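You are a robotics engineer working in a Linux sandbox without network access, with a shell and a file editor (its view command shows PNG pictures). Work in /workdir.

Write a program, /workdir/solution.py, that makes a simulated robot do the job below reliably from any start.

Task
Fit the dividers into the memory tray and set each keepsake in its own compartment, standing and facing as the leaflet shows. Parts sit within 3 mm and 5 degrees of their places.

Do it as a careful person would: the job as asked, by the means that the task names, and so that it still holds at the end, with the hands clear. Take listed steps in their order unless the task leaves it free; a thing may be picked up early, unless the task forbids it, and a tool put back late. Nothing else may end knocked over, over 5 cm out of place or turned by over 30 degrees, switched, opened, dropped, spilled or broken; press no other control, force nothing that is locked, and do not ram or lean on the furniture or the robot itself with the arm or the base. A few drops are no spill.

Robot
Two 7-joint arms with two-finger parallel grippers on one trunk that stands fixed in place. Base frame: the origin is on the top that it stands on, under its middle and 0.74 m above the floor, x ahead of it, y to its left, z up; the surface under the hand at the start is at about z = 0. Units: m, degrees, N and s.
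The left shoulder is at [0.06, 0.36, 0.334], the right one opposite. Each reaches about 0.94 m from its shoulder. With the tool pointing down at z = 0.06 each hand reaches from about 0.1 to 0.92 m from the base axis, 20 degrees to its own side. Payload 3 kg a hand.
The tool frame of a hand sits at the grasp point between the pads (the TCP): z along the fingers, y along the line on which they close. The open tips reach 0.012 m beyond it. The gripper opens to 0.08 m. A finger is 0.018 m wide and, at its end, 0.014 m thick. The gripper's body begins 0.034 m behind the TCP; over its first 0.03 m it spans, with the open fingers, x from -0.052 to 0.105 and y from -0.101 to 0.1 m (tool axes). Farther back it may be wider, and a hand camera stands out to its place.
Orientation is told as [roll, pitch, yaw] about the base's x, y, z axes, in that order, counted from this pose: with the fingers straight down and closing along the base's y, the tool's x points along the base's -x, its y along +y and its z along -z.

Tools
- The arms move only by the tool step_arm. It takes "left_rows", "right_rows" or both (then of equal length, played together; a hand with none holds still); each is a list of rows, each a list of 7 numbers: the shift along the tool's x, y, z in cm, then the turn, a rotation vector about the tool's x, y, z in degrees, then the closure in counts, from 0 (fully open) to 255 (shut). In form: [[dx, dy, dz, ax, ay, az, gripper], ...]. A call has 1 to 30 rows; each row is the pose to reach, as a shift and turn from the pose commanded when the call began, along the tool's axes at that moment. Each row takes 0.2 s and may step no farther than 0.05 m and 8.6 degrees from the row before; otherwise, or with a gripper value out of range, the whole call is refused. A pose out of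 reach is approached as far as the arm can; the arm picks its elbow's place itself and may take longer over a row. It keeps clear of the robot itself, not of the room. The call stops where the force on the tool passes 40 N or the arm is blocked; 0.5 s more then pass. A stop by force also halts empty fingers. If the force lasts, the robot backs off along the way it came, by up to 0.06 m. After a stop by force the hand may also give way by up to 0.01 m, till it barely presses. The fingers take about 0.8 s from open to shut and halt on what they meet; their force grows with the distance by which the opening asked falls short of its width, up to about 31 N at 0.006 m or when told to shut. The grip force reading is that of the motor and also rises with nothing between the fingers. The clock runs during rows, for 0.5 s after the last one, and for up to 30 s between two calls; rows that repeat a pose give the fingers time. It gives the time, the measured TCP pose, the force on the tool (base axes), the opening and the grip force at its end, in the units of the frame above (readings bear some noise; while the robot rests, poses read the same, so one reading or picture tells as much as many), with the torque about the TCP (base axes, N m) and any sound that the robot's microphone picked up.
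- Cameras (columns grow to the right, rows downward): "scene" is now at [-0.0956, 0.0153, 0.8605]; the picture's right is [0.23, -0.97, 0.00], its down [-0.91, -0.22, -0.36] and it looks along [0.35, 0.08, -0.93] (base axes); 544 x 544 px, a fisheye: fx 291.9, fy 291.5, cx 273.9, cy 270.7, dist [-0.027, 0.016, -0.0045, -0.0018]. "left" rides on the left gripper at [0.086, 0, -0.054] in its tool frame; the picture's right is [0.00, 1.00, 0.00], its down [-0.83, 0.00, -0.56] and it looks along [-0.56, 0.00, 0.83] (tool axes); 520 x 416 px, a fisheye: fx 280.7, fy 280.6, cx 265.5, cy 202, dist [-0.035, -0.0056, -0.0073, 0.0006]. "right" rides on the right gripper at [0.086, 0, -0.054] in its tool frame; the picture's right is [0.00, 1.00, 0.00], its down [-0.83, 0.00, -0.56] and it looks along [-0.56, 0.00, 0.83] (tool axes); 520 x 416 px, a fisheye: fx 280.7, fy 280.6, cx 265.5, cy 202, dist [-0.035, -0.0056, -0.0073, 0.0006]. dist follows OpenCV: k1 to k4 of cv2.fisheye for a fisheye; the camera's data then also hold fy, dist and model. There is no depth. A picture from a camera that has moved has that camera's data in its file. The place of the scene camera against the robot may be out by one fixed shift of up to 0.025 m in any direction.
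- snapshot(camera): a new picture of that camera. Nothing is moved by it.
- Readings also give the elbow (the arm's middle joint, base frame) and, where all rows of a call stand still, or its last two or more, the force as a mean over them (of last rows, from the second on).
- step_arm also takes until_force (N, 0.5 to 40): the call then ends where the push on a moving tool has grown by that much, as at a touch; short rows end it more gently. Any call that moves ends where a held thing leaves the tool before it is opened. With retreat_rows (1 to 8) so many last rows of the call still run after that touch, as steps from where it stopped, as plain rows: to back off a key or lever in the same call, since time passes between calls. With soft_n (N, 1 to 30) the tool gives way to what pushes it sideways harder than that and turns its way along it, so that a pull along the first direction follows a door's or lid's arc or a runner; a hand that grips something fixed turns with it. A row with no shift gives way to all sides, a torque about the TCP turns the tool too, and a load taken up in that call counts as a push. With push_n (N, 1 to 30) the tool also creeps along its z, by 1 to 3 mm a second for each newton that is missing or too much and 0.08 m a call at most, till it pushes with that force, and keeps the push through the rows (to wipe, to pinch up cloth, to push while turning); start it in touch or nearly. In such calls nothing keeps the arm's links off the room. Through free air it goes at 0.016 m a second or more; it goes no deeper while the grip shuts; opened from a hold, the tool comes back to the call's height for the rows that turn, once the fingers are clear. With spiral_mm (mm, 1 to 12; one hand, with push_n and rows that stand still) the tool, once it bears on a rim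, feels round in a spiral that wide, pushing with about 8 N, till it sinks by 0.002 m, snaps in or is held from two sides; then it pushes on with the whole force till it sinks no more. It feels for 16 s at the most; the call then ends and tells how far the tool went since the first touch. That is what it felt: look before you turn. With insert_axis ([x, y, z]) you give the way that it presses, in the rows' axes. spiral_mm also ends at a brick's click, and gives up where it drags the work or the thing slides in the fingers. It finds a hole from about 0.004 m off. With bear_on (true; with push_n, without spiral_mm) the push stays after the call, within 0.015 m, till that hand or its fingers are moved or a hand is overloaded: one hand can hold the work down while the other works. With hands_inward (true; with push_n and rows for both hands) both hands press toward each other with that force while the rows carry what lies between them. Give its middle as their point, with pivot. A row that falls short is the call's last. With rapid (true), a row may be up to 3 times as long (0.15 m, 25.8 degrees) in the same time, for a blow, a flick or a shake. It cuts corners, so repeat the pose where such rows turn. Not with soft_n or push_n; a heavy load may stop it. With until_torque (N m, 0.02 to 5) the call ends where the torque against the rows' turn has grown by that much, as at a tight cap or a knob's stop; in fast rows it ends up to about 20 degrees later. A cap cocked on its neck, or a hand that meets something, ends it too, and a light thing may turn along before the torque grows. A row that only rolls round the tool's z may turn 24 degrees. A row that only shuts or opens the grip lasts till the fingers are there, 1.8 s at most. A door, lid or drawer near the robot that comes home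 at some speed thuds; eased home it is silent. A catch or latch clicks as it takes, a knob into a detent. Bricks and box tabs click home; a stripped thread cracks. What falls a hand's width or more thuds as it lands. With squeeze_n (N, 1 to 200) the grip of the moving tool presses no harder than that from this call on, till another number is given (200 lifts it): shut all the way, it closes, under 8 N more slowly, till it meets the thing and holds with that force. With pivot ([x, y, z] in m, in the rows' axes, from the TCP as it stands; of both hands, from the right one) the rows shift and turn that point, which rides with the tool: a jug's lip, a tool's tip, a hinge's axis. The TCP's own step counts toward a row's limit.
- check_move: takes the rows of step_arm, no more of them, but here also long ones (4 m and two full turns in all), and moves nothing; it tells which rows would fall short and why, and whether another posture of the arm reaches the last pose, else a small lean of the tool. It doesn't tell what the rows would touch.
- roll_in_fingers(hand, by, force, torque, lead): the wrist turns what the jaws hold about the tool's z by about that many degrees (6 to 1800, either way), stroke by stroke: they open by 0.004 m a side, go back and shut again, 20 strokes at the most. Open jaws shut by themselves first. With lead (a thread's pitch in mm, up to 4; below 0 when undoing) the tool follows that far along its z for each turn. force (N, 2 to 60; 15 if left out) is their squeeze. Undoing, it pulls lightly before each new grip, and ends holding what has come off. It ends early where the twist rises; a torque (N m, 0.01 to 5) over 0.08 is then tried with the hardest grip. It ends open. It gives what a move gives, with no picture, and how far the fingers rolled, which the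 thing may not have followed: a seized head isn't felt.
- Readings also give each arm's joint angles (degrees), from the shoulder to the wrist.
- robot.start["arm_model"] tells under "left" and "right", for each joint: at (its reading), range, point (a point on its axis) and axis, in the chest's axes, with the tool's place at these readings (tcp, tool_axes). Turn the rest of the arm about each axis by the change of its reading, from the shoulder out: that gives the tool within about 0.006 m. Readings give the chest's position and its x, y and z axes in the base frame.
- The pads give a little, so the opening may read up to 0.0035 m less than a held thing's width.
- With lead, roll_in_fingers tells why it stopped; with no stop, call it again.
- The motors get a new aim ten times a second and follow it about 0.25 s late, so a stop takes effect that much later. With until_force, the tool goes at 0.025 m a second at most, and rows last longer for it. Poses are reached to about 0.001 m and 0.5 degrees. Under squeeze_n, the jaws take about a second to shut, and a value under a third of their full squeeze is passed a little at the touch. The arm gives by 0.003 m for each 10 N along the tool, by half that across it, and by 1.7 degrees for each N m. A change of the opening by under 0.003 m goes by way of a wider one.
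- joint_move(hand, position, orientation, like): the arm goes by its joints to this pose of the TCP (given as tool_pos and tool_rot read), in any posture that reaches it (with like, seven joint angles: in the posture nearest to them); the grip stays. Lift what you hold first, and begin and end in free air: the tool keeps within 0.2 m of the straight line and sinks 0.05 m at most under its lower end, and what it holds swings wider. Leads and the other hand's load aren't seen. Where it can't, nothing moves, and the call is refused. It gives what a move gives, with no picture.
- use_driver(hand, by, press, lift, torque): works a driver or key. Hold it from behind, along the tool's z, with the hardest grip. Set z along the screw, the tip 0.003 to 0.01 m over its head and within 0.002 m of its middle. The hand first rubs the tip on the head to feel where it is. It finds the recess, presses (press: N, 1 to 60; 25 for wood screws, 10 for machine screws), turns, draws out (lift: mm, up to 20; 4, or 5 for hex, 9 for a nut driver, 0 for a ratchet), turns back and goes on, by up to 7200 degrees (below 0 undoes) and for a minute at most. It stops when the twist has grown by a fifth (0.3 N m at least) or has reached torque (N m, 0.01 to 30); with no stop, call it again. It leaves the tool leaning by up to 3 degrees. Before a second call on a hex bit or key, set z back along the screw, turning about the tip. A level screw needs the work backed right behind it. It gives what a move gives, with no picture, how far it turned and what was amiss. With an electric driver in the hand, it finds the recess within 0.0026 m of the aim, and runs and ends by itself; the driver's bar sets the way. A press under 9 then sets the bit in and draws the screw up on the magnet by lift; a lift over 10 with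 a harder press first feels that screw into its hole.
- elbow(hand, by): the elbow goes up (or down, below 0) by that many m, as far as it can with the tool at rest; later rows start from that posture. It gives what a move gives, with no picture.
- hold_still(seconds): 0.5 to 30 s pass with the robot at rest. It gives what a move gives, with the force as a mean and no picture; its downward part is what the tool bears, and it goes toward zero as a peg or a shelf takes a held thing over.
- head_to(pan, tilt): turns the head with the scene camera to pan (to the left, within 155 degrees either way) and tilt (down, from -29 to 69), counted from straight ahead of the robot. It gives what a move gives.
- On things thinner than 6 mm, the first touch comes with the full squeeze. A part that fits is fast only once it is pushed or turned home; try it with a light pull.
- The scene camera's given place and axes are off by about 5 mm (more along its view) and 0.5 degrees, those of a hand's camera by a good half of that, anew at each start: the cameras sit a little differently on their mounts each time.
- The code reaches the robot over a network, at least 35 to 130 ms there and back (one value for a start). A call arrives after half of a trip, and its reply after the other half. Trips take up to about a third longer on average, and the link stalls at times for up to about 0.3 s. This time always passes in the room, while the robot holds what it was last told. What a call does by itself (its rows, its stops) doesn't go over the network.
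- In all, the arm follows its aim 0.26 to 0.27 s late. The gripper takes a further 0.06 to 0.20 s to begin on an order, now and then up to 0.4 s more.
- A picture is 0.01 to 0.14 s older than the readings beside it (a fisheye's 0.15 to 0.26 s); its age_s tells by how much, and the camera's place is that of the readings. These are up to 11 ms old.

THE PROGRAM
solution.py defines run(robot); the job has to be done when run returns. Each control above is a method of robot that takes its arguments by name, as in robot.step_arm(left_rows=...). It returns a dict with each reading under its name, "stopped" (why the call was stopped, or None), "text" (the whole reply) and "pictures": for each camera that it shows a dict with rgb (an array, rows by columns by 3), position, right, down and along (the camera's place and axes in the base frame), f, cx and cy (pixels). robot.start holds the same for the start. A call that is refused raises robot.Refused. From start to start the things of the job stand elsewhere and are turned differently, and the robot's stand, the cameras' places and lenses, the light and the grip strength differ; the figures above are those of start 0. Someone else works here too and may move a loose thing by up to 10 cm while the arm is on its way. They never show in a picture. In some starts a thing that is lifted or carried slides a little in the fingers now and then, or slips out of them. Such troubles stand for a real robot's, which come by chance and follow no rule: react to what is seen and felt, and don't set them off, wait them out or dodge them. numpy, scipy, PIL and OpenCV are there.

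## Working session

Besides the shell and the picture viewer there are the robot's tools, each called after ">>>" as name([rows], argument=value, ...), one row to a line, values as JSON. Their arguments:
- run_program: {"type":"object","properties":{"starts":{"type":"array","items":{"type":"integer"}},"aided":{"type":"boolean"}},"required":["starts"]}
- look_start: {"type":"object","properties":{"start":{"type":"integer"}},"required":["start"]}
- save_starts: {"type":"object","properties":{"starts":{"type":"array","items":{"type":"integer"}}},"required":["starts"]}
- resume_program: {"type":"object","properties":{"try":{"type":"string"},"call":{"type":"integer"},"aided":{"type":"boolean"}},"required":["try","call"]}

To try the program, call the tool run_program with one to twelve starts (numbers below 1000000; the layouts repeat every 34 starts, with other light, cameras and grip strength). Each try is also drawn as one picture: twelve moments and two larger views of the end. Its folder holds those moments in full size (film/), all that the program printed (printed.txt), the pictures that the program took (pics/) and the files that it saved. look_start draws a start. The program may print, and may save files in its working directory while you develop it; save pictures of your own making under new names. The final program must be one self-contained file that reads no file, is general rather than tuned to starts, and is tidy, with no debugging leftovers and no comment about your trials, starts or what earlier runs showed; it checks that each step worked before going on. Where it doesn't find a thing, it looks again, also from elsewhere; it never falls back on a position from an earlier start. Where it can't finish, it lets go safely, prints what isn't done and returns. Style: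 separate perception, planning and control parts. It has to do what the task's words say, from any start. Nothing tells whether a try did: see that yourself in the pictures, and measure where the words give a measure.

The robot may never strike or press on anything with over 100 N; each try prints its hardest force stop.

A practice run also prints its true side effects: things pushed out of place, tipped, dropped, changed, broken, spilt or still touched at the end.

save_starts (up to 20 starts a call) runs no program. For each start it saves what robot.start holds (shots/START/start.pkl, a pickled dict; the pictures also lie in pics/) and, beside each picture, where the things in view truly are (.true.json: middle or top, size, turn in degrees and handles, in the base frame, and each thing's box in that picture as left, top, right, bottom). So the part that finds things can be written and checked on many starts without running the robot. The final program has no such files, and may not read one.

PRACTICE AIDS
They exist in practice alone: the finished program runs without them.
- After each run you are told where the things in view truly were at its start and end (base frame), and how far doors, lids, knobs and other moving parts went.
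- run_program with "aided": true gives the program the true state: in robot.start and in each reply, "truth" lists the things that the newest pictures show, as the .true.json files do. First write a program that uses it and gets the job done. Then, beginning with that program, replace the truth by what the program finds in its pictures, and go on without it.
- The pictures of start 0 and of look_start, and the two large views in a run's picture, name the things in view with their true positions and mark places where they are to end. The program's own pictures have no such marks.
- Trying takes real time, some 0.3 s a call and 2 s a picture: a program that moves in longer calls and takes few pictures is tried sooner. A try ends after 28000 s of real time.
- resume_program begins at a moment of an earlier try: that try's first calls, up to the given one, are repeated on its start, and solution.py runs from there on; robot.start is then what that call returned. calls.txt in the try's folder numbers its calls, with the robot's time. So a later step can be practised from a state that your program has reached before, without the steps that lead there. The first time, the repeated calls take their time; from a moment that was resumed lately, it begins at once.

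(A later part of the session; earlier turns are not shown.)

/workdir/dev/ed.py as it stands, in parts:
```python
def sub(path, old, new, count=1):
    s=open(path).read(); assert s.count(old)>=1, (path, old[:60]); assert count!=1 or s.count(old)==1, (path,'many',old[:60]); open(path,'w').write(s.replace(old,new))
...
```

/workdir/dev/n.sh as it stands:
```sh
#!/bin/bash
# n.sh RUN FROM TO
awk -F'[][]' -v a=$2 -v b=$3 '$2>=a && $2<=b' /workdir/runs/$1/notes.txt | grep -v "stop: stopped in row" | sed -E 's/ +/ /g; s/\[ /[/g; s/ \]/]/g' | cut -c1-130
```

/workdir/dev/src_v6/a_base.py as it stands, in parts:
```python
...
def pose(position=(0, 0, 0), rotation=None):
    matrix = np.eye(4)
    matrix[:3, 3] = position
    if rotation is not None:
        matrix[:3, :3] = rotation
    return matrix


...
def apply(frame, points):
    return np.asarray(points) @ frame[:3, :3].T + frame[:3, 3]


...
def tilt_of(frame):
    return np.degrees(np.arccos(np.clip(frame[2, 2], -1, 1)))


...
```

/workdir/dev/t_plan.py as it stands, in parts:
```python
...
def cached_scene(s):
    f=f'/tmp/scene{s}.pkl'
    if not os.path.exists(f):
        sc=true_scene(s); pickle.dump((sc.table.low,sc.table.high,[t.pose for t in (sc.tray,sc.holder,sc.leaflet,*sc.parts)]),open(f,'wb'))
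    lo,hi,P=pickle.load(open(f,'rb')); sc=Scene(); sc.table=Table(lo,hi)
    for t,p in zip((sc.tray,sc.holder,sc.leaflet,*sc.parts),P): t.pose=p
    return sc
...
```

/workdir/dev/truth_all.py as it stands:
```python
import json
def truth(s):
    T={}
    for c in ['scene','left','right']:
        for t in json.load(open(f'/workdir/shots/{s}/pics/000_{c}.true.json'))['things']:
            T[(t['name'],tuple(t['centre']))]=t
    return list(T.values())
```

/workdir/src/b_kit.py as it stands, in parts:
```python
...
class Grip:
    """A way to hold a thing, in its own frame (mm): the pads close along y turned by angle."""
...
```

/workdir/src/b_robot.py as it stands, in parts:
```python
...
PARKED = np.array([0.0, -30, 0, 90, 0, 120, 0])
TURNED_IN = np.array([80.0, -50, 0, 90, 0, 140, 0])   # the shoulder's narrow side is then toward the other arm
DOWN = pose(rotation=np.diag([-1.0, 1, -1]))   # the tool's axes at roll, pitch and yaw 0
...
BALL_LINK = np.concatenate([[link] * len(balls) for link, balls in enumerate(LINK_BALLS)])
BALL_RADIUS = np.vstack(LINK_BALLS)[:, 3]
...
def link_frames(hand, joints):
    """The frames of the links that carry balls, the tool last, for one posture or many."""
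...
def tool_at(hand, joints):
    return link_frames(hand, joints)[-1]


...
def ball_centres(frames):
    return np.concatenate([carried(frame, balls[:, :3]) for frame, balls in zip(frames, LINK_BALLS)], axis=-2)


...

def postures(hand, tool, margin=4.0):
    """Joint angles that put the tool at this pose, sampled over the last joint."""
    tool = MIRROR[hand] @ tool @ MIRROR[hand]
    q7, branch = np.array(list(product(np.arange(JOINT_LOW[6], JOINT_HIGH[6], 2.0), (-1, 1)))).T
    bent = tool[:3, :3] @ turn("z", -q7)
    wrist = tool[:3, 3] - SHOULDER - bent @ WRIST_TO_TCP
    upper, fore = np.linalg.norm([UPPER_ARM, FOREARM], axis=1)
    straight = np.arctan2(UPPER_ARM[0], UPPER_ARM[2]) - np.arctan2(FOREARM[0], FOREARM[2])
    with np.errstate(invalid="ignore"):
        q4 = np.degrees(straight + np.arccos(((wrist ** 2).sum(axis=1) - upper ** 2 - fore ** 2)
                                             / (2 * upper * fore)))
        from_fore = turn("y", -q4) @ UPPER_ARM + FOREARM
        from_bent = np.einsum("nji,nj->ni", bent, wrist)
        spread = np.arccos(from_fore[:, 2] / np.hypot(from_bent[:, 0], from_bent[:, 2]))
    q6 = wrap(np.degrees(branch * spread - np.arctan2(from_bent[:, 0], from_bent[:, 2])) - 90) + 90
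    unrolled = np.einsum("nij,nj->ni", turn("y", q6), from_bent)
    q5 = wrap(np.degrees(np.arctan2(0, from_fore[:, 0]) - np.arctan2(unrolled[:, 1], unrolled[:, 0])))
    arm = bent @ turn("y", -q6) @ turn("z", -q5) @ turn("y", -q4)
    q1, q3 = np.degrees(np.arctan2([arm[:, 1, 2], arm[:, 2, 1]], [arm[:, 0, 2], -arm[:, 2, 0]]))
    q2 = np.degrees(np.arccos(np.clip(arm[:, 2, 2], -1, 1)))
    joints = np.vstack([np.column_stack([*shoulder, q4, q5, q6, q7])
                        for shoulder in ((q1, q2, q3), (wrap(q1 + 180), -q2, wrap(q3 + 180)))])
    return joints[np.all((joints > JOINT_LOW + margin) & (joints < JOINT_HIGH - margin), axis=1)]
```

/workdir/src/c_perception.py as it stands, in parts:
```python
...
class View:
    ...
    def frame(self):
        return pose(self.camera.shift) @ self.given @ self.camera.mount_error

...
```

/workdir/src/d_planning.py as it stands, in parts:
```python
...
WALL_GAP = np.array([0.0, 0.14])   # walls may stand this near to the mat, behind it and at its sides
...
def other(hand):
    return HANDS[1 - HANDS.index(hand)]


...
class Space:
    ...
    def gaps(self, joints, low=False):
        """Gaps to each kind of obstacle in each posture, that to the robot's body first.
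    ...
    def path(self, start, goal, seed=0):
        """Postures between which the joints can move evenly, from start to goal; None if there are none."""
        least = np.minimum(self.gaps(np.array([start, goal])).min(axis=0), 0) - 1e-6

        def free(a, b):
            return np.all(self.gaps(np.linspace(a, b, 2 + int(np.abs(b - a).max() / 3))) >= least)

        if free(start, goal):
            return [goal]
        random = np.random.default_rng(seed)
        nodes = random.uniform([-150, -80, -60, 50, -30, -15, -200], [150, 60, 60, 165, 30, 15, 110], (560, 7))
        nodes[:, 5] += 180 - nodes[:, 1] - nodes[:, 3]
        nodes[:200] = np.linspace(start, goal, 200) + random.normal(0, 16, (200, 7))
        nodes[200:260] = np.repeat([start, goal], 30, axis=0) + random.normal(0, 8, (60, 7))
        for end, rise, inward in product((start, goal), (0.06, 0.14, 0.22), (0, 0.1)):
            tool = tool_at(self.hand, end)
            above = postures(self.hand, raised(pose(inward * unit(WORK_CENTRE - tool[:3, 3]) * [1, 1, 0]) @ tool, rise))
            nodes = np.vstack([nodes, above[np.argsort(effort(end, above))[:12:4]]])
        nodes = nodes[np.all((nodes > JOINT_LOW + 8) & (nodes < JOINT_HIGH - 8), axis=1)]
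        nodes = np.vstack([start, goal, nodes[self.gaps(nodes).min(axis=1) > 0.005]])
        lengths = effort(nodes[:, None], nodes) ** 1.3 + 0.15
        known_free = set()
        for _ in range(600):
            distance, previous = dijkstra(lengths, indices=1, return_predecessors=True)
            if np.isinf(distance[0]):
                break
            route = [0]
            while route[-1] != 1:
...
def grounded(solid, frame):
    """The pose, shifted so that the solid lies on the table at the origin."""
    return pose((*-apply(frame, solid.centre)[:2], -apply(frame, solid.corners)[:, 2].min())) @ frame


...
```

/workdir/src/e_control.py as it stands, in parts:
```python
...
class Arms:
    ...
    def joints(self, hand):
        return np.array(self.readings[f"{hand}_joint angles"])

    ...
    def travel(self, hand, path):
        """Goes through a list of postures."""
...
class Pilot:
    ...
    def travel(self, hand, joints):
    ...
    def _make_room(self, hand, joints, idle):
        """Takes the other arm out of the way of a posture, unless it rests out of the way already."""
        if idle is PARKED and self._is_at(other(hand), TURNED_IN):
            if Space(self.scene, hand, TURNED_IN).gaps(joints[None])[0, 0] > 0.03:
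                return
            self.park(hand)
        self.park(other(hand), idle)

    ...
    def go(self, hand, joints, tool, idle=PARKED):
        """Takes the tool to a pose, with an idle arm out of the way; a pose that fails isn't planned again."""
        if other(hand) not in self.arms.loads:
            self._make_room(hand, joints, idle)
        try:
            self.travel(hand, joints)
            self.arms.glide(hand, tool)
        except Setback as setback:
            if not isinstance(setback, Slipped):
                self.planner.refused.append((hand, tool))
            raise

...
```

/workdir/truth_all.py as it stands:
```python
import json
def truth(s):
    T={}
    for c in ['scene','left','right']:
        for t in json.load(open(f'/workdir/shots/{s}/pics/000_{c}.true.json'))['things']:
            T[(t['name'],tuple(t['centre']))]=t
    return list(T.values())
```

```bash
cd /workdir; sed -n 330,610p src/f_task.py
```

```text
    def _report(self, tag):  # dbg
        seat, half, arms, hand = self.scene.target(self.part), self.part.solid.high[0], self.arms, self.hand  # dbg
        ends = apply(inverse(seat) @ arms.tool(hand) @ self.held, [(-half, 0, 0), (half, 0, 0)]) - [(-half, 0, 0), (half, 0, 0)]  # dbg
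        print("  ", tag, (ends * 1000).round(1).ravel(), (np.array(arms.readings[hand + "_force"]) @ seat[:3, :3]).round(1), (arms.torque(hand) @ seat[:3, :3]).round(2))  # dbg

    def _bears(self):
        """Whether the divider rests on something."""
        torque = self.arms.torque(self.hand) @ self.arms.tool(self.hand)[:3, 1]
        return abs(torque) > 0.13 or self.arms.weight(self.hand) < -4

    def _level(self):
        """Rests the divider on the rim beside its slots, which levels it in the fingers and tells its height."""
        arms, hand, pads = self.arms, self.hand, inverse(self.held)[0, 3]
        along = 10 * np.sign(pads) * (self.part.solid is SHORT_DIVIDER)   # its notches miss the long dividers
        arms.glide(hand, self._tool([DEPTH + 36] * 2, along, self.BESIDE))
        if not arms.move(hand, self._tool([DEPTH - 12] * 2, along, self.BESIDE), 0.002, until_force=10):
            raise Setback("it doesn't come to rest on the rim")
        self._report("level")  # dbg
        tool = arms.tool(hand)
        self.held = inverse(tool) @ flat_pose(*tool[:2, 3], yaw_of(tool @ self.held), RIM * MM) @ pose((-pads, 0, 0))
        arms.move(hand, raised(arms.aim[hand], 0.005))

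    def _gauge(self):
        """Touches the tray's wall with one end, which tells where along its length the divider is held."""
        arms, hand, half = self.arms, self.hand, self.part.solid.high[0]
        depth = 4 if self.part.solid is SHORT_DIVIDER else 12
        heights = DEPTH - depth + np.array([0, 2 * self.LEAD])
        arms.move(hand, self._tool(heights + 3 * depth, 13, self.BESIDE))
        if (arms.feel(hand, self._tool(heights, 13, self.BESIDE), 0.005, 5)
                or not arms.move(hand, self._tool(heights, -6, self.BESIDE), 0.0008, until_force=1.8)):
            self._report("nogauge")  # dbg
            raise Setback("it doesn't find the tray's wall")
        self._report("gauge")  # dbg
        tool = self._look_at_tray(self.held).tool
        end = apply(inverse(self.scene.target(self.part)) @ tool @ self.held, (-half, 0, depth * MM))
        print("   offset", round((END_IN_SLOT * MM - half - end[0]) * 1000, 1))  # dbg
        self.held = self.held @ pose((END_IN_SLOT * MM - half - end[0], 0, 0))
        arms.move(hand, self._tool(heights + depth + 8, END_IN_SLOT + 3, self.BESIDE), 0.005)

    def _enter(self, end, heights, along):
        """Lowers one end into its slot, wagging it if it rests on the rim; gives the heights reached, or None."""
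        arms, hand, moving = self.arms, self.hand, np.array([1 - end, 1.0])
        for wag, descent in ((0, 6.5), (2, 1.5), (3.5, 1.5)):
            shares = np.arange(1, 17 if wag else 7) / (16 if wag else 6)
            asides = wag * np.sin(4 * np.pi * shares) * (1.15 - 0.5 * shares)
            poses = [self._tool(heights - share * descent * moving, along, aside * moving)
                     for share, aside in zip(shares, asides)]
            stopped = arms.follow(hand, [*poses, poses[-1]], until_force=15)
            self._report(f"end{end} {wag}")  # dbg
            heights = heights - descent * moving
            if not stopped and not self._bears():
                return heights
        return None

    def _shake(self, size):
        angles, heights = np.linspace(0, 2 * np.pi, 25)[1:], [self._height() - 2] * 2
        offsets = size * np.sin([2 * angles, 3 * angles]) * np.linspace(1, 0.6, len(angles))
        self.arms.follow(self.hand, [self._tool(heights, along, (aside, aside)) for along, aside in offsets.T],
                         until_force=15)

    def _press_home(self):
        """Slides the divider down, shaking it where it catches on another; tells whether it got home."""
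        halfway = [(DEPTH / 2 - 2.5, 1.5)] * (self.part.solid is SHORT_DIVIDER)
        for height, shake in halfway + [(-3, 1.5), (-3, 2), (-3, 2.5), (-3, 0)]:
            stopped = self.arms.move(self.hand, self._tool((height, height)), 0.001, until_force=5)
            self._report("home")  # dbg
            if not 2.5 < self._height() < DEPTH - 5:
                break
            if shake and (stopped or self._bears()):
                self._shake(shake)
        return self._height() <= 2.5

    def _insert(self):
        """One end goes in short of its slot's back and is pushed against it, which brings the other over its slot."""
        arms, hand = self.arms, self.hand
        heights = np.array([DEPTH + 3.0, DEPTH + 3 + self.LEAD])
        arms.settle(hand, self._tool(heights, self.SHORT_OF), apply(self.held, (-self.part.solid.high[0], 0, 0)))
        self._report("over")  # dbg
        heights = self._enter(0, heights, self.SHORT_OF)
        if heights is None:
            return False
        heights = np.array([heights[0] - 1.5, DEPTH + 3])
        arms.glide(hand, self._tool(heights, -self.SHORT_OF))
        self._report("over")  # dbg
        return self._enter(1, heights, -self.SHORT_OF) is not None and self._press_home()

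    def _seat(self):
        arms, hand, part = self.arms, self.hand, self.part
        for _ in range(3):
            tool = self._look_at_tray(self.held).tool
            self.held = inverse(tool) @ part.turned_like(tool @ self.held, self.scene.target(part))
            self._check_reach(hand, self._tool((0, 0)))
            # A long divider has to be centred to rest on the rim; a short one has to be level to reach the wall.
            for probe in (self._gauge, self._level) if part.solid is LONG_DIVIDER else (self._level, self._gauge):
                probe()
            if self._insert():
                return part.turned_like(self.scene.target(part), arms.tool(hand) @ inverse(self.move.hold))
            self._leave(self.move.place)
        raise Setback("it doesn't find its slots")


class FallenDividerFitter(DividerFitter):
    """Picks a fallen divider up across its width. To be fitted it must be held by its faces, so the other hand takes it."""

    def _shut(self, tool):
        self.arms.move(self.hand, raised(tool, -0.003), 0.001, until_force=3)
        return self._shut_on_divider(self.move)

    def _shut_on_divider(self, move):
        return self.arms.grip(move.hand, 0.014, 0.014, load_of(self.part.solid, inverse(move.hold)))

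    def _lift(self):
        super()._lift()
        hold, centre = self.move.hold, pose(self.part.solid.centre)
        if self.arms.opening(self.hand) < 0.008:   # the fingers have turned it on edge
            hold = centre @ pose(rotation=turn("x", wrap(roll_of(hold), 180))) @ inverse(centre) @ hold
            if abs(roll_of(hold)) < 90:
                self.move = self.planner.redirect(replace(self.move, grasp=Grasp(hold, 4 * MM)), final=True)
                self.held = inverse(hold)
        if not self.move.final:
            if way := self.planner.passing(self.part, self.hand, hold):
                self._hand_over(*way)
            else:
                self.move = self.planner.redirect(self.move, final=False)

    def _hand_over(self, joints, offered, move):
        arms, giver, taker, tool = self.arms, self.hand, move.hand, move.pick.frame @ move.hold
        print("  pass", giver, round(roll_of(self.move.hold)), (self.move.hold[:3, 3] * 1000).round(), (move.hold[:3, 3] * 1000).round(), round(tilt_of(move.hold @ DOWN)), round(move.cost, 1))  # dbg
        self.pilot.go(giver, joints, offered)
        arms.preset(taker, move.pick.opening)
        self.pilot.hover(taker, move.pick)
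        self._check_reach(taker, tool)
        self.pilot.look(taker)  # dbg
        if arms.feel(taker, tool, 0.005, 5) or not self._shut_on_divider(move):
            self.planner.refused.append((taker, tool))
            arms.release(taker, move.pick.opening)
            arms.glide(taker, move.pick.hover)
            raise Setback("the other hand didn't get round it")
        print("  taken", arms.opening(taker), arms.readings[taker + "_force"], arms.readings[giver + "_force"])  # dbg
        self.move, self.held = move, inverse(move.hold)
        arms.release(giver, FULL_OPENING / 2)
        arms.glide(giver, offered @ pose((0, 0, -0.06)))
        self.pilot.look(taker)  # dbg


class Job:
    """The leaflet's steps, each checked before the next."""

    def __init__(self, robot):
        self.arms, self.scene = Arms(robot), Scene()
        self.planner = Planner(self.scene)
        self.pilot = Pilot(self.arms, self.scene, self.planner)
        self.lookout = Lookout(self.pilot)
        self.deadline = self.arms.time() + ALL_PATIENCE

    def _hover_over(self, part, x, opening):
        """Brings the fingertips over a part's top, so many mm from its middle; gives the hand, its hold and its stop."""
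        way = self.planner.touching(part, x, opening, {hand: self.arms.joints(hand) for hand in HANDS})
        if way is None:
            raise Stuck("no hand can get at it")
        hand, _, stop = way
        print(part.name, "nudge", hand, round(stop.cost, 1))  # dbg
        self.arms.preset(hand, opening)
        self.pilot.hover(hand, stop)
        return way

    def press(self, divider):
        """Presses down the higher end of a divider that has gone most of its way in."""
        arms = self.arms
        x = np.sign(divider.pose[2, 0]) * (divider.solid.high[0] / MM - PITCH / 2 - 2)
        hand, hold, stop = self._hover_over(divider, x, 0)
        if self.scene.follow_tray(self.pilot.look(hand)):
            home = divider.turned_like(self.scene.target(divider), divider.pose) @ hold
            arms.glide(hand, raised(home, DEPTH * MM))
            arms.move(hand, raised(home, -0.005), 0.0015, until_force=12)
            arms.move(hand, raised(home, DEPTH * MM), 0.005)
            arms.glide(hand, stop.hover)
        return hand

    def nudge(self, part):
        """Presses lightly on a keepsake in its compartment and drags it to its place."""
        arms = self.arms
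        hand, hold, stop = self._hover_over(part, 0, NUDGE_OPENING)
        view = self.pilot.look(hand)
        if self.scene.follow_tray(view) and self.scene.examine(view, part) and self.scene.misfit(part) > 0.4:
            frame = part.turned_like(part.pose, stop.frame)
            arms.settle(hand, raised(frame @ hold, 0.005))
            if not arms.feel(hand, raised(frame @ hold, -0.005), 0.0008, 2):
                raise Setback("the fingertips don't feel it")
            start = arms.aim[hand]
            goal = part.turned_like(self.scene.target(part), frame) @ inverse(frame) @ start
            arms.follow(hand, [start, start, *arms.line(hand, goal, 0.001), goal], push_n=3)
            arms.move(hand, raised(arms.aim[hand], 0.01), 0.003)
            arms.glide(hand, stop.hover)
        return hand

    def advance(self, part):
        """Makes one move toward getting the part into its place; gives the hand that made it."""
        if part.is_divider and self.scene.in_compartment(part) and part.pose[2, 3] < (FLOOR + 9) * MM:
            return self.press(part)
        if part.pose is None:
            self.lookout.find(part)
        elif part.is_divider:
            self.lookout.sight_ends(part)
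        if part.draggable and self.scene.in_compartment(part):
            return self.nudge(part)
        move = self.planner.next_move(part)
        if move is None:
            raise Stuck("no hand can get at it")
        print(move.part.name, move.hand, round(move.cost, 1), move.final, round(move.grasp.width * 1000), (move.hold[:3, 3] * 1000).round(), round(tilt_of(move.pick.frame @ move.hold @ DOWN)), round(tilt_of(move.place.frame @ move.hold @ DOWN)), round(tilt_of(move.place.frame)))  # dbg
        kind = KeepsakeFitter if not move.part.is_divider else DividerFitter if part.stands else FallenDividerFitter
        fitter = kind(self.pilot, move)
        fitter.carry_out()
        return fitter.hand

    def recover(self, setback):
        for hand in HANDS:
            self.pilot.rise(hand)
        if isinstance(setback, TrayMoved):
            self.scene.track(self.pilot.overview(), self.scene.tray)

    def fit(self, part, limit):
        """Works on a part till it is seen to sit in its place; with each look it may be a little farther off."""
        part.fitted, hand = False, None
        deadline = min(self.arms.time() + PATIENCE, self.deadline)
        for moves_left in range(MOVES, -1, -1):
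            try:
                if self.scene.in_compartment(part):
                    self.lookout.inspect(part, hand)
                    part.fitted, limit = self.scene.misfit(part) < limit, min(limit + 0.05, 1)
                if part.fitted or not moves_left or self.arms.time() > deadline:
                    break
                hand = self.advance(part)
            except Setback as setback:
                print(f"{part.name}: {setback}")
                self.recover(setback)
                hand = None
                if isinstance(setback, Stuck):
                    break
        self.planner.forget()

    def fit_dividers(self, solid):
        """Fits the dividers of one length; one that can't be got at is tried again after the others."""
        dividers = [part for part in self.scene.parts if part.solid is solid]
        for divider in dividers * 2:
            if not divider.fitted:
                self.fit(divider, 0.9)
            if divider.fitted:
                divider.pose = self.scene.target(divider)
        if not all(divider.fitted for divider in dividers):
            raise Setback("the later steps need these dividers")

    def work(self):
        self.lookout.take_stock()
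        self.fit_dividers(LONG_DIVIDER)
        self.fit_dividers(SHORT_DIVIDER)
        keepsakes = [part for part in self.scene.parts if not part.is_divider]
        for limit in (0.5, 0.7):   # the second round is a last look at each, and mends what has shifted
            for keepsake in keepsakes:
                self.fit(keepsake, limit)

    def finish(self):
        """Takes the hands away, and tells what isn't done."""
        for hand in self.pilot.lower_first():
            try:
                self.pilot.rise(hand)
                self.pilot.park(hand)
            except Setback as setback:
                print(setback)
        self.pilot.look("scene")  # dbg
        undone = [part.name for part in self.scene.parts if not part.fitted]
        print("Not done: " + ", ".join(undone) if undone else "All parts are in their places.")


def run(robot):
    job = Job(robot)
    try:
        job.work()
    except Setback as setback:
        print(f"Stopped: {setback}")
    job.finish()
```

```bash
cd /workdir; cat src/b_kit.py; cat dev/ed.py dev/s.sh dev/t_gap.py dev/t_plan.py dev/t_jm.py
```

```text
# ======================================================================================
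# The kit
# ======================================================================================

# Colours of upward faces as a camera without a colour cast sees them beside the mat.
PAINTS = {
    "mat": (61, 80, 101), "walnut": (90, 68, 51), "lining": (184, 172, 150), "slot": (45, 34, 24),
    "pink": (174, 128, 143), "card": (70, 92, 124), "beech": (152, 128, 100), "oak": (100, 76, 55),
    "paper": (165, 160, 155), "white": (180, 176, 168), "navy": (42, 62, 108), "sky": (105, 134, 161),
    "sea": (67, 109, 117), "sand": (156, 136, 111), "orange": (148, 88, 56), "dusk": (70, 55, 66),
    "glow": (144, 98, 70), "yellow": (177, 148, 47), "red": (145, 48, 51), "teal": (40, 88, 90),
    "green": (62, 108, 62), "purple": (46, 30, 70), "brass": (106, 93, 56), "needle": (42, 44, 48),
    "glass": (134, 117, 90), "cork": (108, 82, 58), "hidden": (0, 0, 0),
}
PAINT_NAMES = list(PAINTS)
MAT, PAPER, HIDDEN = map(PAINT_NAMES.index, ("mat", "paper", "hidden"))

PITCH = 62          # from one compartment to the next, mm
FLOOR, RIM = 10, 34  # heights of the tray's floor and of its rim and fitted dividers, mm
DEPTH = RIM - FLOOR
SLOT_WIDTH, SLOT_DEPTH = 4.8, 4.6
END_IN_SLOT = 4     # so far a fitted divider reaches into either slot, mm
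GROOVES = (-84, -42, 0, 42, 84)   # across the holder, mm
GROOVE_FLOOR, RIB_TOP = 6, 15
SHIFT_ALLOWED, TURN_ALLOWED = 3 * MM, 5   # how far from its place a part may sit


def print_on(paint, outline, height, layer=1):
    """A flat print on a top face."""
    return paint, prism(outline, height - 0.5, height + 0.03 * layer)


def rectangle(x, y):
    return list(product(x, y))


def tray_solid(slots):
    half, deep = SLOT_WIDTH / 2, SLOT_DEPTH
    pieces = [("lining", box((-122, 122), (-91, 91), (0, FLOOR))),
              print_on("pink", rectangle((-58, -4), (35, 89)), FLOOR),
              print_on("card", rectangle((66, 120), (-89, -35)), FLOOR)]
    for s in (-1, 1):
        pieces += [("walnut", box((-135, 135), (91 * s, 104 * s), (0, RIM))),
                   ("walnut", box((122 * s, 135 * s), (-91, 91), (0, RIM)))]
        if slots:
            pieces += [("slot", box((x - half, x + half), (90.97 * s, (91 + deep) * s), (FLOOR, RIM + 0.03)))
                       for x in (-PITCH, 0, PITCH)]
            pieces += [("slot", box((121.97 * s, (122 + deep) * s), (y - half, y + half), (FLOOR, RIM + 0.03)))
                       for y in (-PITCH / 2, PITCH / 2)]
    return Solid(*pieces, spacing=3)


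def divider_solid(length, notches, whole, notched):
    """A strip that is whole over one range of heights and notched over the other."""
    ends = [-length / 2, *(x + side for x in notches for side in (-2.4, 2.4)), length / 2]
    teeth = [("beech", box(ends[i:i + 2], (-2, 2), notched)) for i in range(0, len(ends), 2)]
    return Solid(("beech", box((-length / 2, length / 2), (-2, 2), whole)), *teeth, spacing=2)


def holder_solid(loaded):
    pieces = [("oak", box((-60, 60), (y + 2.5 * s, y + 9 * s), (GROOVE_FLOOR, RIB_TOP)))
              for y in GROOVES for s in (-1, 1)]
    if loaded:
        pieces += [("beech", box((-95, 95), (y - 2, y + 2), (GROOVE_FLOOR, GROOVE_FLOOR + 24))) for y in GROOVES]
    return Solid(("oak", box((-60, 60), (-100, 100), (0, GROOVE_FLOOR))), *pieces, spacing=4)


def photo_solid(frame_paint, x, y, bands):
    """A framed photo of half sizes x and y; bands are (paint, lower edge, upper edge)."""
    return Solid((frame_paint, box((-x, x), (-y, y), (1.4, 17.3))),
                 print_on("white", rectangle((2 - x, x - 2), (2 - y, y - 2)), 17.8),
                 *(print_on(paint, rectangle((4.5 - x, x - 4.5), edges), 17.8, 2) for paint, *edges in bands))


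def pointed(paint, angles, tip, root, spread, bottom, top):
    """Kites from the middle outward, such as the points of a star."""
    def at(radius, angle):
        return radius * np.cos(np.radians(angle)), radius * np.sin(np.radians(angle))
    return [(paint, prism([(0, 0), at(root, a - spread), at(tip, a), at(root, a + spread)], bottom, top))
            for a in angles]


HALF_HEART = [(0, -15.5), (4.5, -10.3), (13.5, -2.5), (17.3, 2.5), (19, 8), (17.8, 13), (14.3, 16.3),
              (9, 17.4), (4, 15.5), (0, 10)]

TRAY = tray_solid(slots=True)
HOLDER, LOADED_HOLDER = holder_solid(loaded=False), holder_solid(loaded=True)
LEAFLET = Solid(("paper", np.vstack([box((-210, 210), (-96, 96), (0,)), box((-210, 210), (38, 42), (265,))])),
                spacing=10)
LONG_DIVIDER = divider_solid(252, (-PITCH, 0, PITCH), whole=(0, 12), notched=(12, 24))
SHORT_DIVIDER = divider_solid(190, (-PITCH / 2, PITCH / 2), whole=(12, 24), notched=(0, 12))

# The keepsakes as they show in pictures, where their lowest millimetre is lost in shadow.
BEACH_PHOTO = photo_solid("navy", 21.8, 16.8, [("sand", -12.3, -7), ("sea", -7, 2), ("sky", 2, 12.3)])
SUNSET_PHOTO = photo_solid("orange", 16.8, 21.8, [("dusk", -17.3, -3), ("glow", -3, 9), ("dusk", 9, 17.3)])
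STAR = Solid(*pointed("yellow", range(90, 450, 72), 20, 10.8, 36, 1.3, 16.5))
HEART = Solid(*(("red", prism([(s * x, y) for x, y in HALF_HEART], 0.5, 16.5)) for s in (-1, 1)))
COMPASS = Solid(("brass", lathe((17.8, 0.8), (17.8, 15.4), (16.6, 17))), print_on("white", circle(15.1), 17),
                *pointed("needle", range(0, 360, 90), 14.3, 3.3, 45, 16.5, 17.06))
BOAT = Solid(("teal", prism([(-20.5, 0), (20.5, 0), *rectangle((-10, 10), (-10.7, 10.7))], 1.3, 14)),
             ("white", box((-8, 8), (-6, 6), (14, 23.2))), ("teal", lathe((3, 23.2), (3, 30.7), sides=10)))
HUT = Solid(("green", np.vstack([box((-14.9, 14.9), (-13.8, 13.8), (1.1, 22.8)), box((0,), (-13.8, 13.8), (33.6,))])),
            ("white", box((-5, 5), (-14, 14), (1.1, 19))))
PAIL = Solid(("purple", lathe((12.4, 0.6), (16.4, 27.4))))
BOTTLE = Solid(("glass", lathe((12.2, 0.6), (12.4, 24.1), (7, 31))),
               ("glass", lathe((6.8, 31), (6.8, 36), sides=16)),
               ("cork", lathe((5.7, 36), (6.1, 41.6), sides=16)))
LIGHTHOUSE = Solid(("white", lathe((13, 0.7), (12, 8.2), sides=16)), ("red", lathe((12, 8.2), (11.2, 16.2), sides=16)),
                   ("white", lathe((11.2, 16.2), (9.7, 32), sides=16)), ("white", lathe((11, 32), (11, 34.2), sides=16)),
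                   ("red", lathe((5.5, 34.2), (5.5, 40.6), sides=12)), ("red", lathe((7.8, 40.6), (0.2, 46.8), sides=12)))

ROUND = 45   # the period of a round thing: the steps in which grips on it are tried


@dataclass(frozen=True)
class Grip:
    """A way to hold a thing, in its own frame (mm): the pads close along y turned by angle."""
    width: float
    tips: float      # height of the fingertips over the thing's base
    angle: float = 0
    x: float = 0
    y: float = 0
    cost: float = 0  # of a grip that is only second best


@dataclass(eq=False)
class Thing:
    name: str
    solid: Solid
    period: int = 360    # the turn after which it looks the same
    pose: np.ndarray = None

    @property
    def centre(self):
        return apply(self.pose, self.solid.centre)

    @property
    def stands(self):
        return tilt_of(self.pose) < (15 if self.solid.is_long else 6)

    def covers(self, point, margin=0.0):
        """Whether a point lies over the thing, or within the margin of it."""
        return np.all(np.abs(apply(inverse(self.pose), point)[:2]) < self.solid.high[:2] + margin)

    def alike(self, frame):
        """The poses that can't be told from this one."""
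        return [frame @ flat_pose(0, 0, angle) for angle in range(0, 360, self.period)]

    def turned_like(self, frame, model):
        """The pose that can't be told from the frame and is nearest to the model."""
        angle = yaw_of(inverse(frame) @ model)
        return frame @ flat_pose(0, 0, angle if self.period == ROUND else angle - wrap(angle, self.period))


@dataclass(eq=False)
class Part(Thing):
    place: np.ndarray = None    # in the tray's frame
    grips: tuple = ()
    draggable: bool = False     # it is squat and has a level top, by which the fingertips can drag it
    warm_patch: np.ndarray = None   # points of a photo's print that are warmer in colour than those opposite
    fitted: bool = False
    last_place: np.ndarray = field(default_factory=lambda: np.array([0.35, 0.0, 0.0]))   # while its pose is unknown

    def lose(self):
        self.last_place, self.pose, self.fitted = self.centre, None, False

    @property
    def is_divider(self):
        return self.solid in (LONG_DIVIDER, SHORT_DIVIDER)

    def face_up(self, frame):
        """The pose, or the one turned over if that is more upright and the part is the same on both faces."""
        if self.solid in (STAR, HEART) and tilt_of(frame) > 90:
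            return frame @ pose((0, 0, 2 * self.solid.centre[2]), turn("y", 180))
        return frame


def leaflet_steps():
    """The parts, in the order in which the leaflet has them fitted."""
    def part(name, solid, period, column, row, *grips, yaw=0, **traits):
        place = flat_pose(column * PITCH * MM, row * PITCH * MM, yaw, FLOOR * MM)
        if 180 % period:
            grips += tuple(replace(grip, angle=grip.angle + 180) for grip in grips)
        return Part(name, solid, period, place=place, grips=grips, **traits)

    def along_top(*places):
        return [Grip(4, tips, x=x, cost=cost + more) for x, cost in places for tips, more in ((11, 0), (17, 7))]

    long_grips = along_top((0, 0), (-40, 2), (40, 3), (-93, 5), (93, 6))
    short_grips = along_top((-8, 0), (-62, 3), (62, 5))
    return [
        *(part("long divider", LONG_DIVIDER, 180, 0, row, *long_grips) for row in (0.5, -0.5)),
        *(part("short divider", SHORT_DIVIDER, 180, column, 0, *short_grips, yaw=90) for column in (-1, 0, 1)),
        part("beach photo", BEACH_PHOTO, 360, -1.5, 1, Grip(34, 7), Grip(44, 7, 90, cost=0.5), draggable=True,
             warm_patch=box(range(-12, 13, 2), (-11, -9.5, -8), [17.8]) * MM),
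        part("star", STAR, 72, 0.5, 1, Grip(35, 6.5, y=2.5), draggable=True),
        part("lighthouse", LIGHTHOUSE, ROUND, 1.5, 1, Grip(22, 16), Grip(22, 26, cost=5)),
        part("boat", BOAT, 180, -1.5, 0, Grip(12, 15.5), Grip(16, 15.5, 90, cost=1), Grip(21.4, 7, cost=1),
             Grip(12, 18.2, cost=3), Grip(6, 26, cost=8)),
        part("compass", COMPASS, 90, -0.5, 0, *(Grip(36, 6.5, angle) for angle in (0, 30, 60)), draggable=True),
        part("heart", HEART, 360, 0.5, 0, Grip(33, 6.5, 41, -3.3, 3.8), Grip(33, 6.5, -41, 3.3, 3.8),
             Grip(38, 6.5, 90, y=7, cost=1), Grip(33, 6.5, y=1, cost=2), draggable=True),
        part("beach hut", HUT, 180, 1.5, 0, Grip(28, 26), Grip(30, 12, 90, cost=6)),
        part("sand bottle", BOTTLE, ROUND, -1.5, -1, Grip(24.6, 9), Grip(13.6, 31.5, cost=5)),
        part("sunset photo", SUNSET_PHOTO, 360, -0.5, -1, Grip(34, 7, 90), Grip(44, 7, cost=0.5), draggable=True,
             warm_patch=box(range(-2, 11), (4, 5.5, 7), [17.8]) * MM),
        part("pail", PAIL, ROUND, 0.5, -1, Grip(33, 15), draggable=True),
    ]
def sub(path, old, new, count=1):
    s=open(path).read(); assert s.count(old)>=1, (path, old[:60]); assert count!=1 or s.count(old)==1, (path,'many',old[:60]); open(path,'w').write(s.replace(old,new))
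def between(path, start, end, new):
    s=open(path).read(); i=s.index(start); j=s.index(end,i) if end else len(s); open(path,'w').write(s[:i]+new+s[j:])
A,K,R,P,L,C,T=['/workdir/src/'+n+'.py' for n in ('a_base','b_kit','b_robot','c_perception','d_planning','e_control','f_task')]
#!/bin/sh
# setbacks of the runs with this prefix
for r in /workdir/runs/$1*; do echo "== $(basename $r)"; grep -E "^\[[0-9]+\] [a-z ]+: |travel|view:|nogauge|refused|nudge| False |stop:" $r/notes.txt | grep -v "changed by as much" | sed -E 's/^\[([0-9]+)\] +/\1 /' | cut -c1-${2:-130} | uniq -c -f1 | sed -E 's/^ +1 //; s/^ +([0-9]+) /(x\1) /' | head -${3:-14}; done
exec(open('/workdir/dev/t_plan.py').read().split("if __name__")[0])
for s in map(int,sys.argv[1:]):
    sc=cached_scene(s); pl=Planner(sc)
    for p in sc.parts:
        if p.pose is None: print(s,'?',p.name); continue
        for k in range(4):
            m=pl.next_move(p)
            if m is None: print(s,'NONE',p.name); break
            tool=m.pick.frame@m.hold
            sp=Space(sc,m.hand,*([resting(other(m.hand),tool)] if 'resting' in globals() else []))
            lows=sp.options(tool,low=True)[0]; low=lows[np.abs(lows-m.pick.joints).max(1).argmin()]
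            g=sp.gaps(m.pick.joints[None])[0,0],sp.gaps(low[None],True)[0,0],column_gap(tool)
            gate=raised(tool,pl.gate_height(m.part,m.pick.frame,m.hold))
            see=[STAND.distance(np.linspace(apply(t,CAMERA_PLACE),m.part.centre,30)).min() for t in (m.pick.hover,gate)]
            if min(g)<0.01 or min(see)<0.02 or not m.final:
                print(s,m.part.name,m.part.pose[:2,3].round(3),m.hand,m.final,round(m.cost,1),'yaw',round(yaw_of(tool@DOWN)),'lean',round(np.degrees(np.arcsin(-tool[2,0]))),m.pick.joints.round(),np.round(g,3),'see',np.round(see,3),flush=True)
            m.part.pose=m.place.frame
            if m.final: break
        p.pose=sc.target(p); p.fitted=True
exec(open('/workdir/dev/load.py').read())
def true_scene(s):
    st=pickle.load(open(f'shots/{s}/start.pkl','rb'))
    sc=Scene(); cam=Camera(); v=View(st['pictures']['scene'],cam,sc.table,balls_of(st))
    sc.table=v.table=measure_table(v); T=truth(s)
    sc.tray.pose=tpose([x for x in T if x['name']=='memory tray'][0]); sc.align_head(v); sc.table=v.table=measure_table(v)
    sc.find_furniture(v); sc.find_dividers(v); sc.survey(v)
    sc.tray.pose=tpose([x for x in T if x['name']=='memory tray'][0])
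    for p in sc.parts:
        tt=[x for x in T if x['name']==NAMES[p.name]]
        if tt and not p.is_divider: p.pose=tpose(tt[0])
    return sc
def cached_scene(s):
    f=f'/tmp/scene{s}.pkl'
    if not os.path.exists(f):
        sc=true_scene(s); pickle.dump((sc.table.low,sc.table.high,[t.pose for t in (sc.tray,sc.holder,sc.leaflet,*sc.parts)]),open(f,'wb'))
    lo,hi,P=pickle.load(open(f,'rb')); sc=Scene(); sc.table=Table(lo,hi)
    for t,p in zip((sc.tray,sc.holder,sc.leaflet,*sc.parts),P): t.pose=p
    return sc
if __name__=='__main__':
  for s in map(int,sys.argv[1:]):
    sc=cached_scene(s); pl=Planner(sc); out=[]; t0=time.time()
    for p in sc.parts:
        if p.pose is None: out.append('?'); continue
        for k in range(4):
            t=time.time(); m=pl.next_move(p); t=time.time()-t
            if m is None: out.append(f'[NONE {p.name} {p.pose[:2,3].round(2)}]'); break
            load=load_of(m.part.solid,inverse(m.hold))
            a=Space(sc,m.hand).path(PARKED,m.pick.joints); b=Space(sc,m.hand,load=load).path(m.pick.joints,m.place.joints)
            ln=np.degrees(np.arcsin(-m.hold[2,0]));out.append(f"{m.hand[0]}{m.cost:.0f}"+(f'/{ln:.0f}' if abs(ln)>1 else '')+(f'w{m.grasp.width*1000:.0f}' if p.name=='boat' else '')+(f'T{t:.0f}' if t>8 else '')+(f'^{m.place.lift*1000:.0f}' if m.place.lift and len(sys.argv)<4 else '')+('' if m.final else f'(stage {m.part.name} {m.part.pose[:2,3].round(2)} {tilt_of(m.hold@DOWN):.0f})')+('' if a and b and len(a)+len(b)==2 else f'<{a and len(a)},{b and len(b)}>'))
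            m.part.pose=m.place.frame
            if m.final: break
        p.pose=sc.target(p); p.fitted=True
    print(s,*out,round(time.time()-t0),flush=True)
exec(open('/workdir/dev/load.py').read())
D=[]
for d in sorted(sum((glob.glob(f'/workdir/runs/{p}*') for p in sys.argv[1:]),[])):
    if not os.path.exists(d+'/rec.pkl'): continue
    L=pickle.load(open(d+'/rec.pkl','rb')); st={}
    for i,(n,k,r) in enumerate(L):
        if n=='joint_move':
            h=k['hand']; D.append((os.path.basename(d),i,h,np.array(st[h+'_joint angles']),np.array(k['like']),r if isinstance(r,str) else None,None if isinstance(r,str) else np.array(r[h+'_joint angles'])))
        if isinstance(r,dict): st.update({a:b for a,b in r.items() if 'joint' in a})
    del L
pickle.dump(D,open('/tmp/jm.pkl','wb'))
```

```bash
cd /workdir; export OMP_NUM_THREADS=1 OPENBLAS_NUM_THREADS=1; cat dev/load.py | head -40; cat > /tmp/a.py <<'E'
exec(open('/workdir/dev/t_plan.py').read().split("if __name__")[0])
def ext(q):
    c=ball_centres(link_frames('right',q)); m=BALL_LINK>1
    t=tool_at('right',q)
    return (-(c[m,1]-BALL_RADIUS[m]).min()).round(3),(c[m,0]+BALL_RADIUS[m]).max().round(3),(c[m,0]-BALL_RADIUS[m]).min().round(3),(c[m,2]-BALL_RADIUS[m]).min().round(3),t[:3,3].round(3),round(tilt_of(t@DOWN))
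for q in (PARKED,TURNED_IN,[80,-8,-50,50,0,135,0],[80,-8,-50,70,0,118,0],[80,-8,-60,70,0,115,0],[80,-5,-70,75,0,110,0],[80,0,-80,75,0,105,0],[80,-8,-80,65,0,115,0]):
    print(q,ext(np.array(q,float)))
for s in range(34):
    if os.path.exists(f'/tmp/scene{s}.pkl'):
        sc=cached_scene(s); print(s,(sc.table.low-WALL_GAP).round(3),(sc.table.high+WALL_GAP).round(3),end=' | ')
E
python /tmp/a.py
```

```text
import pickle,sys,time,glob,os,json
sys.path.insert(0,'/workdir/dev')
for f in sorted(glob.glob('/workdir/src/*.py')): exec(compile(open(f).read(),f,'exec'))
from cam import save,tile
from truth_all import truth
np.set_printoptions(suppress=True,linewidth=160,precision=4)
SH={'memory tray':TRAY,'long divider':LONG_DIVIDER,'short divider':SHORT_DIVIDER,'beach photo block':BEACH_PHOTO,'yellow star':STAR,'toy lighthouse':LIGHTHOUSE,'toy boat':BOAT,'brass compass':COMPASS,'toy beach hut':HUT,'sand bottle':BOTTLE,'sunset photo block':SUNSET_PHOTO,'toy pail':PAIL,'heart keepsake':HEART,'tray leaflet':LEAFLET,'divider holder':HOLDER}
SYM={'yellow star':72,'toy lighthouse':1,'toy boat':180,'brass compass':90,'toy beach hut':180,'sand bottle':1,'toy pail':1,'long divider':180,'short divider':180,'divider holder':180}
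def tpose(t): return flat_pose(*t['centre'][:2],t['yaw'],t['foot_top_z'][0])
def toolof(st,h): return pose(st[h+'_tool_pos'],Rotation.from_euler('xyz',st[h+'_tool_rot'],degrees=True).as_matrix()@np.diag([-1.,1,-1]))
NOB=np.zeros((0,4))
def overlay(v,items,crop=None,zoom=3,gain=1.3,scene=()):
    im=np.clip(v.rgb*gain,0,255).astype(np.uint8)
    o=np.zeros(2)
    if crop is not None:
        c,r=crop; c=v.project(np.array(c)).round().astype(int); o=c-r
        im=cv2.copyMakeBorder(im,400,400,400,400,0)[max(0,o[1]+400):o[1]+400+2*r,max(0,o[0]+400):o[0]+400+2*r]
        if im.shape[:2]!=(2*r,2*r): im=np.zeros((2*r,2*r,3),np.uint8)
    im=cv2.resize(im,None,fx=zoom,fy=zoom,interpolation=cv2.INTER_CUBIC)
    for k,(s,f) in enumerate(items):
        ol=Outline(v,s,f,list(scene)); P=ol.points[ol.match(f,2)[1]]
        for p in v.project(apply(f,P)): cv2.circle(im,tuple((((p-o+.5)*zoom-.5)*16).astype(int)),11,[(0,255,0),(255,0,255)][k%2],-1,cv2.LINE_AA,4)
    return im
def balls_of(st,own=None): return body_balls({h:st[h+'_joint angles'] for h in HANDS},own)
def draw(v,items,zoom=2,gain=1.2):
    im=cv2.resize(np.clip(v.rgb*gain,0,255).astype(np.uint8),None,fx=zoom,fy=zoom,interpolation=cv2.INTER_CUBIC)
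    for s,f in items:
        for p in v.project(apply(f,s.edge_points)): cv2.circle(im,tuple((((p+.5)*zoom-.5)*16).astype(int)),7,(0,255,0),-1,cv2.LINE_AA,4)
    return im
NAMES={'beach photo':'beach photo block','star':'yellow star','lighthouse':'toy lighthouse','boat':'toy boat','compass':'brass compass','heart':'heart keepsake','beach hut':'toy beach hut','sand bottle':'sand bottle','sunset photo':'sunset photo block','pail':'toy pail','long divider':'long divider','short divider':'short divider','tray':'memory tray','leaflet':'tray leaflet'}
def rec(run):
    f=glob.glob(f'/workdir/runs/{int(run):03d}_*/rec.pkl')[0]; return pickle.load(open(f,'rb'))
def snaps(L): return [i for i,(n,k,r) in enumerate(L) if n=='snapshot']
def at(L,i):
    """scene and view as they were at snapshot i"""
    n,k,r=L[i]; name=k['camera']; sc=Scene(); cam=Camera()
    b=r.get('belief')
    if b:
        sc.table=Table(*b['table']); cam=Camera(*b['camera'])
        for t,p in zip((sc.tray,sc.holder,sc.leaflet,*sc.parts),b['poses']): t.pose=p
[  0. -30.   0.  90.   0. 120.   0.] (np.float64(0.483), np.float64(0.413), np.float64(-0.11), np.float64(0.357), array([ 0.353, -0.36 ,  0.705]), 0)
[ 80. -50.   0.  90.   0. 140.   0.] (np.float64(0.617), np.float64(0.181), np.float64(-0.084), np.float64(0.334), array([ 0.074, -0.279,  0.741]), 0)
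[80, -8, -50, 50, 0, 135, 0] (np.float64(0.468), np.float64(0.462), np.float64(-0.006), np.float64(0.369), array([ 0.39 , -0.222,  0.777]), 6)
[80, -8, -50, 70, 0, 118, 0] (np.float64(0.468), np.float64(0.54), np.float64(-0.006), np.float64(0.369), array([ 0.462, -0.168,  0.681]), 7)
[80, -8, -60, 70, 0, 115, 0] (np.float64(0.484), np.float64(0.576), np.float64(-0.006), np.float64(0.369), array([ 0.508, -0.239,  0.676]), 7)
[80, -5, -70, 75, 0, 110, 0] (np.float64(0.484), np.float64(0.621), np.float64(-0.006), np.float64(0.37), array([ 0.55 , -0.298,  0.629]), 6)
[80, 0, -80, 75, 0, 105, 0] (np.float64(0.483), np.float64(0.64), np.float64(-0.004), np.float64(0.37), array([ 0.58 , -0.36 ,  0.622]), 0)
[80, -8, -80, 65, 0, 115, 0] (np.float64(0.559), np.float64(0.594), np.float64(-0.006), np.float64(0.369), array([ 0.535, -0.408,  0.688]), 8)
0 [-0.05  -0.646] [0.777 0.876] | 1 [-0.046 -0.552] [0.782 0.972] | 2 [-0.051 -0.554] [0.775 0.963] | 3 [-0.047 -0.697] [0.777 0.818] | 4 [-0.049 -0.551] [0.776 0.975] | 5 [-0.049 -0.551] [0.777 0.971] | 6 [-0.05  -0.555] [0.781 0.964] | 7 [-0.046 -0.601] [0.779 0.918] | 8 [-0.047 -0.753] [0.78 0.77] | 9 [-0.046 -0.652] [0.775 0.869] | 10 [-0.049 -0.832] [0.783 0.679] | 11 [-0.05  -0.554] [0.777 0.968] | 12 [-0.051 -0.557] [0.777 0.966] | 13 [-0.046 -0.552] [0.781 0.97 ] | 14 [-0.051 -0.646] [0.774 0.877] | 15 [-0.051 -0.558] [0.774 0.964] | 16 [-0.092 -1.   ] [0.731 0.519] | 17 [-0.049 -0.603] [0.776 0.918] | 18 [-0.051 -0.754] [0.771 0.766] | 19 [-0.046 -0.552] [0.78  0.969] | 20 [-0.05 -0.6 ] [0.777 0.916] | 21 [-0.049 -0.653] [0.776 0.872] | 22 [-0.042 -0.752] [0.782 0.773] | 23 [-0.046 -0.656] [0.782 0.869] | 24 [-0.042 -0.658] [0.783 0.867] | 25 [-0.049 -0.948] [0.774 0.574] | 26 [-0.043 -0.751] [0.78  0.771] | 27 [-0.044 -0.853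] [0.782 0.669] | 28 [-0.047 -0.647] [0.779 0.873] | 29 [-0.044 -0.545] [0.777 0.975] | 30 [-0.05  -0.655] [0.776 0.872] | 31 [-0.048 -0.753] [0.778 0.757] | 32 [-0.034 -0.931] [0.782 0.573] | 33 [-0.051 -0.704] [0.779 0.824] | 
```

```bash
cd /workdir; cp -r src dev/src_v7; cd dev; export OMP_NUM_THREADS=1 OPENBLAS_NUM_THREADS=1; python - <<'E'
from ed import *
sub(R,"TURNED_IN = np.array([80.0, -50, 0, 90, 0, 140, 0])   #","TURNED_IN = np.array([80.0, -8, -50, 55, 0, 130, 0])   #")
sub(C,'''        if other(hand) not in self.arms.loads:
            self._make_room(hand, joints, idle)
        try:
            self.travel(hand, joints)''','''        try:
            if other(hand) not in self.arms.loads:
                self._make_room(hand, joints, idle)
            self.travel(hand, joints)''')
sub(R,'''def postures(hand, tool, margin=4.0):''','''def wrist_gap(joints):
    """How far the wrist is from the singular postures (below 0) that the robot won't pass by its joints."""
    return 0.02 * (np.hypot((np.abs(joints[..., 4]) - 92) / 38, (joints[..., 5] + 11) / 16) - 1)


def postures(hand, tool, margin=4.0):''')
sub(L,'''        least = np.minimum(self.gaps(np.array([start, goal])).min(axis=0), 0) - 1e-6

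        def free(a, b):
            return np.all(self.gaps(np.linspace(a, b, 2 + int(np.abs(b - a).max() / 3))) >= least)

''','''        def gaps(joints):
            return np.column_stack([self.gaps(joints), wrist_gap(joints)])

        def free(a, b):
            return np.all(gaps(np.linspace(a, b, 2 + int(np.abs(b - a).max() / 3))) >= least)

        least = np.minimum(gaps(np.array([start, goal])).min(axis=0), 0) - 1e-6
''')
sub(L,"nodes[self.gaps(nodes).min(axis=1) > 0.005]","nodes[gaps(nodes).min(axis=1) > 0.005]")
sub(L,'''    return pose((*-apply(frame, solid.centre)[:2], -apply(frame, solid.corners)[:, 2].min())) @ frame''','''    lowest = apply(frame, solid.corners)[:, 2].min(initial=frame[2, 3])
    return pose((*-apply(frame, solid.centre)[:2], -lowest)) @ frame''')
sub(K,"Grip(12, 15.5), Grip(16, 15.5, 90, cost=1)","Grip(12, 16), Grip(16, 16, 90, cost=1)")
sub(K,"Grip(33, 15), draggable","Grip(33, 18.5), draggable")
E
cd ..; ./dev/n.sh 029_start139 1 2000 | grep -n -i -A8 "pail" | head -40; python dev/t_gap.py 1 2 4 5 13 | cut -c1-200
```

```text
295:[723] pail left 3.8 True 33 [0. 0. 27.] 0 0 0
296:[729] see pail [341.9 -175.9 0.] 3.58 c3.5 v1.00 e0.87
297:[732] see pail [342.1 -176.1 0.] 5.2 c4.0 v1.00 e0.84
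298-[735] gripped 0.0311 0.033 [0.7 -0.4 -1.3]
299-[736] ref [-0.7 0. -0.] 3.3
300-[741] tray [399.4 54.] -101.73 0.88
301-[741] held [-0. 0.1 -0.1] [0. -0. 0.] 0.75 0.8 0.79 0.8
302-[744] tray [399.8 53.6] -101.76 0.83
303-[744] held [-0.4 0.2 0.1] [0. 2.2 -0.4] 0.78 0.85
304-[747] tray [399.6 53.6] -101.74 0.84
305-[747] held [-0.4 0.2 -0.1] [0. 2.2 -0.4] 0.89 0.9
--
308:[753] error pail [7.3 7.2 0.] [0. 0. -0.] 0.51 0.51
309-[756] tray [399.4 53.1] -101.65 0.79
310:[756] error pail [5.4 6.2 0.] [0. 0. -0.] 0.62 0.69
311:[756] pail nudge left 1.3
312-[759] tray [399.4 53.9] -101.68 0.89
313:[759] error pail [4.7 8.5 0.] [0. 0. -0.] 0.43 0.43
314-[760] tray [399.4 53.9] -101.67 0.89
315:[760] error pail [5.1 8.8 0.] [0. 0. -0.] 0.42 0.42
316-[763] tray [399.4 53.8] -101.65 0.91
317:[763] error pail [8.2 5.3 0.] [0. 0. -0.] 0.53 0.53
318-[766] tray [399.4 53.7] -101.71 0.86
319:[766] error pail [7.5 6.8 0.] [0. 0. -0.] 0.43 0.43
320-[769] tray [399.7 53.7] -101.66 0.89
321:[769] error pail [5.6 6.8 0.] [0. 0. -0.] 0.49 0.49
322:[769] pail: it can't be made out in its place
323-[773] suspects [(341, 24, 3.4)]
324:[785] locate pail [338.9 26.1 30.3] -143 tilt 44 c2.9 v1.00 e0.88 4
325:[785] pail right 8.3 False 33 [-1. -7. 32.] 0 44 0
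326:[788] see pail [331.5 31.5 20.3] -132.1 c2.8 v0.99 e0.88
327:[791] see pail [329.1 30.5 20.3] -124.2 c2.2 v0.99 e0.78
328-[795] width 0.0482 0.03255478767460393
329:[796] pail: the fingers didn't get round it
330:[797] pail right 8.0 False 33 [-1. -7. 32.] 0 35 9
331:[800] see pail [322.9 41.5 20.3] -121.89 c2.0 v1.00 e0.38
332:[800] pail: it isn't where it was
333-[803] suspects [(342, 34, 4.6)]
334:[812] locate pail [336.3 32.5 24.] 39 tilt 0 c4.1 v1.00 e0.89 4
335:[812] pail nudge right 0.8
1 short divider [0.264 0.493] right True 9.7 yaw 91 lean 15 [ 53.  60.  31.  72. -32.  42.  -3.] [-0.007 -0.012  0.005] see [0.13 0.13]
1 short divider [0.306 0.494] right True 7.8 yaw 91 lean 15 [ 64.  58.  11.  67.  -5.  41. -19.] [0.008 0.004 0.046] see [0.172 0.172]
1 beach photo [ 0.103 -0.019] left False 4.9 yaw 172 lean 29 [  66.   10.    4.  146.   37.   44. -149.] [0.124 0.121 0.137] see [0.054 0.054]
2 star [ 0.142 -0.209] left True 6.0 yaw -132 lean 0 [ 80.  26.   2. 122.  -2.  32. -49.] [0.008 0.021 0.013] see [0.075 0.075]
4 compass [ 0.088 -0.214] left True 8.2 yaw -126 lean 15 [ 88.  23.  -1. 131.  35.  17. -71.] [0.053 0.037 0.005] see [0.051 0.051]
5 heart [0.174 0.313] right False 10.5 yaw 156 lean 19 [ 40.  47.  38.  99. -12.  40. -79.] [0.014 0.023 0.001] see [0.04 0.04]
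5 sunset photo [ 0.021 -0.101] left True 9.2 yaw -51 lean -30 [ 83.  26.   3. 119.  18.  61.  23.] [-0.008  0.014  0.058] see [0.05  0.032]
```

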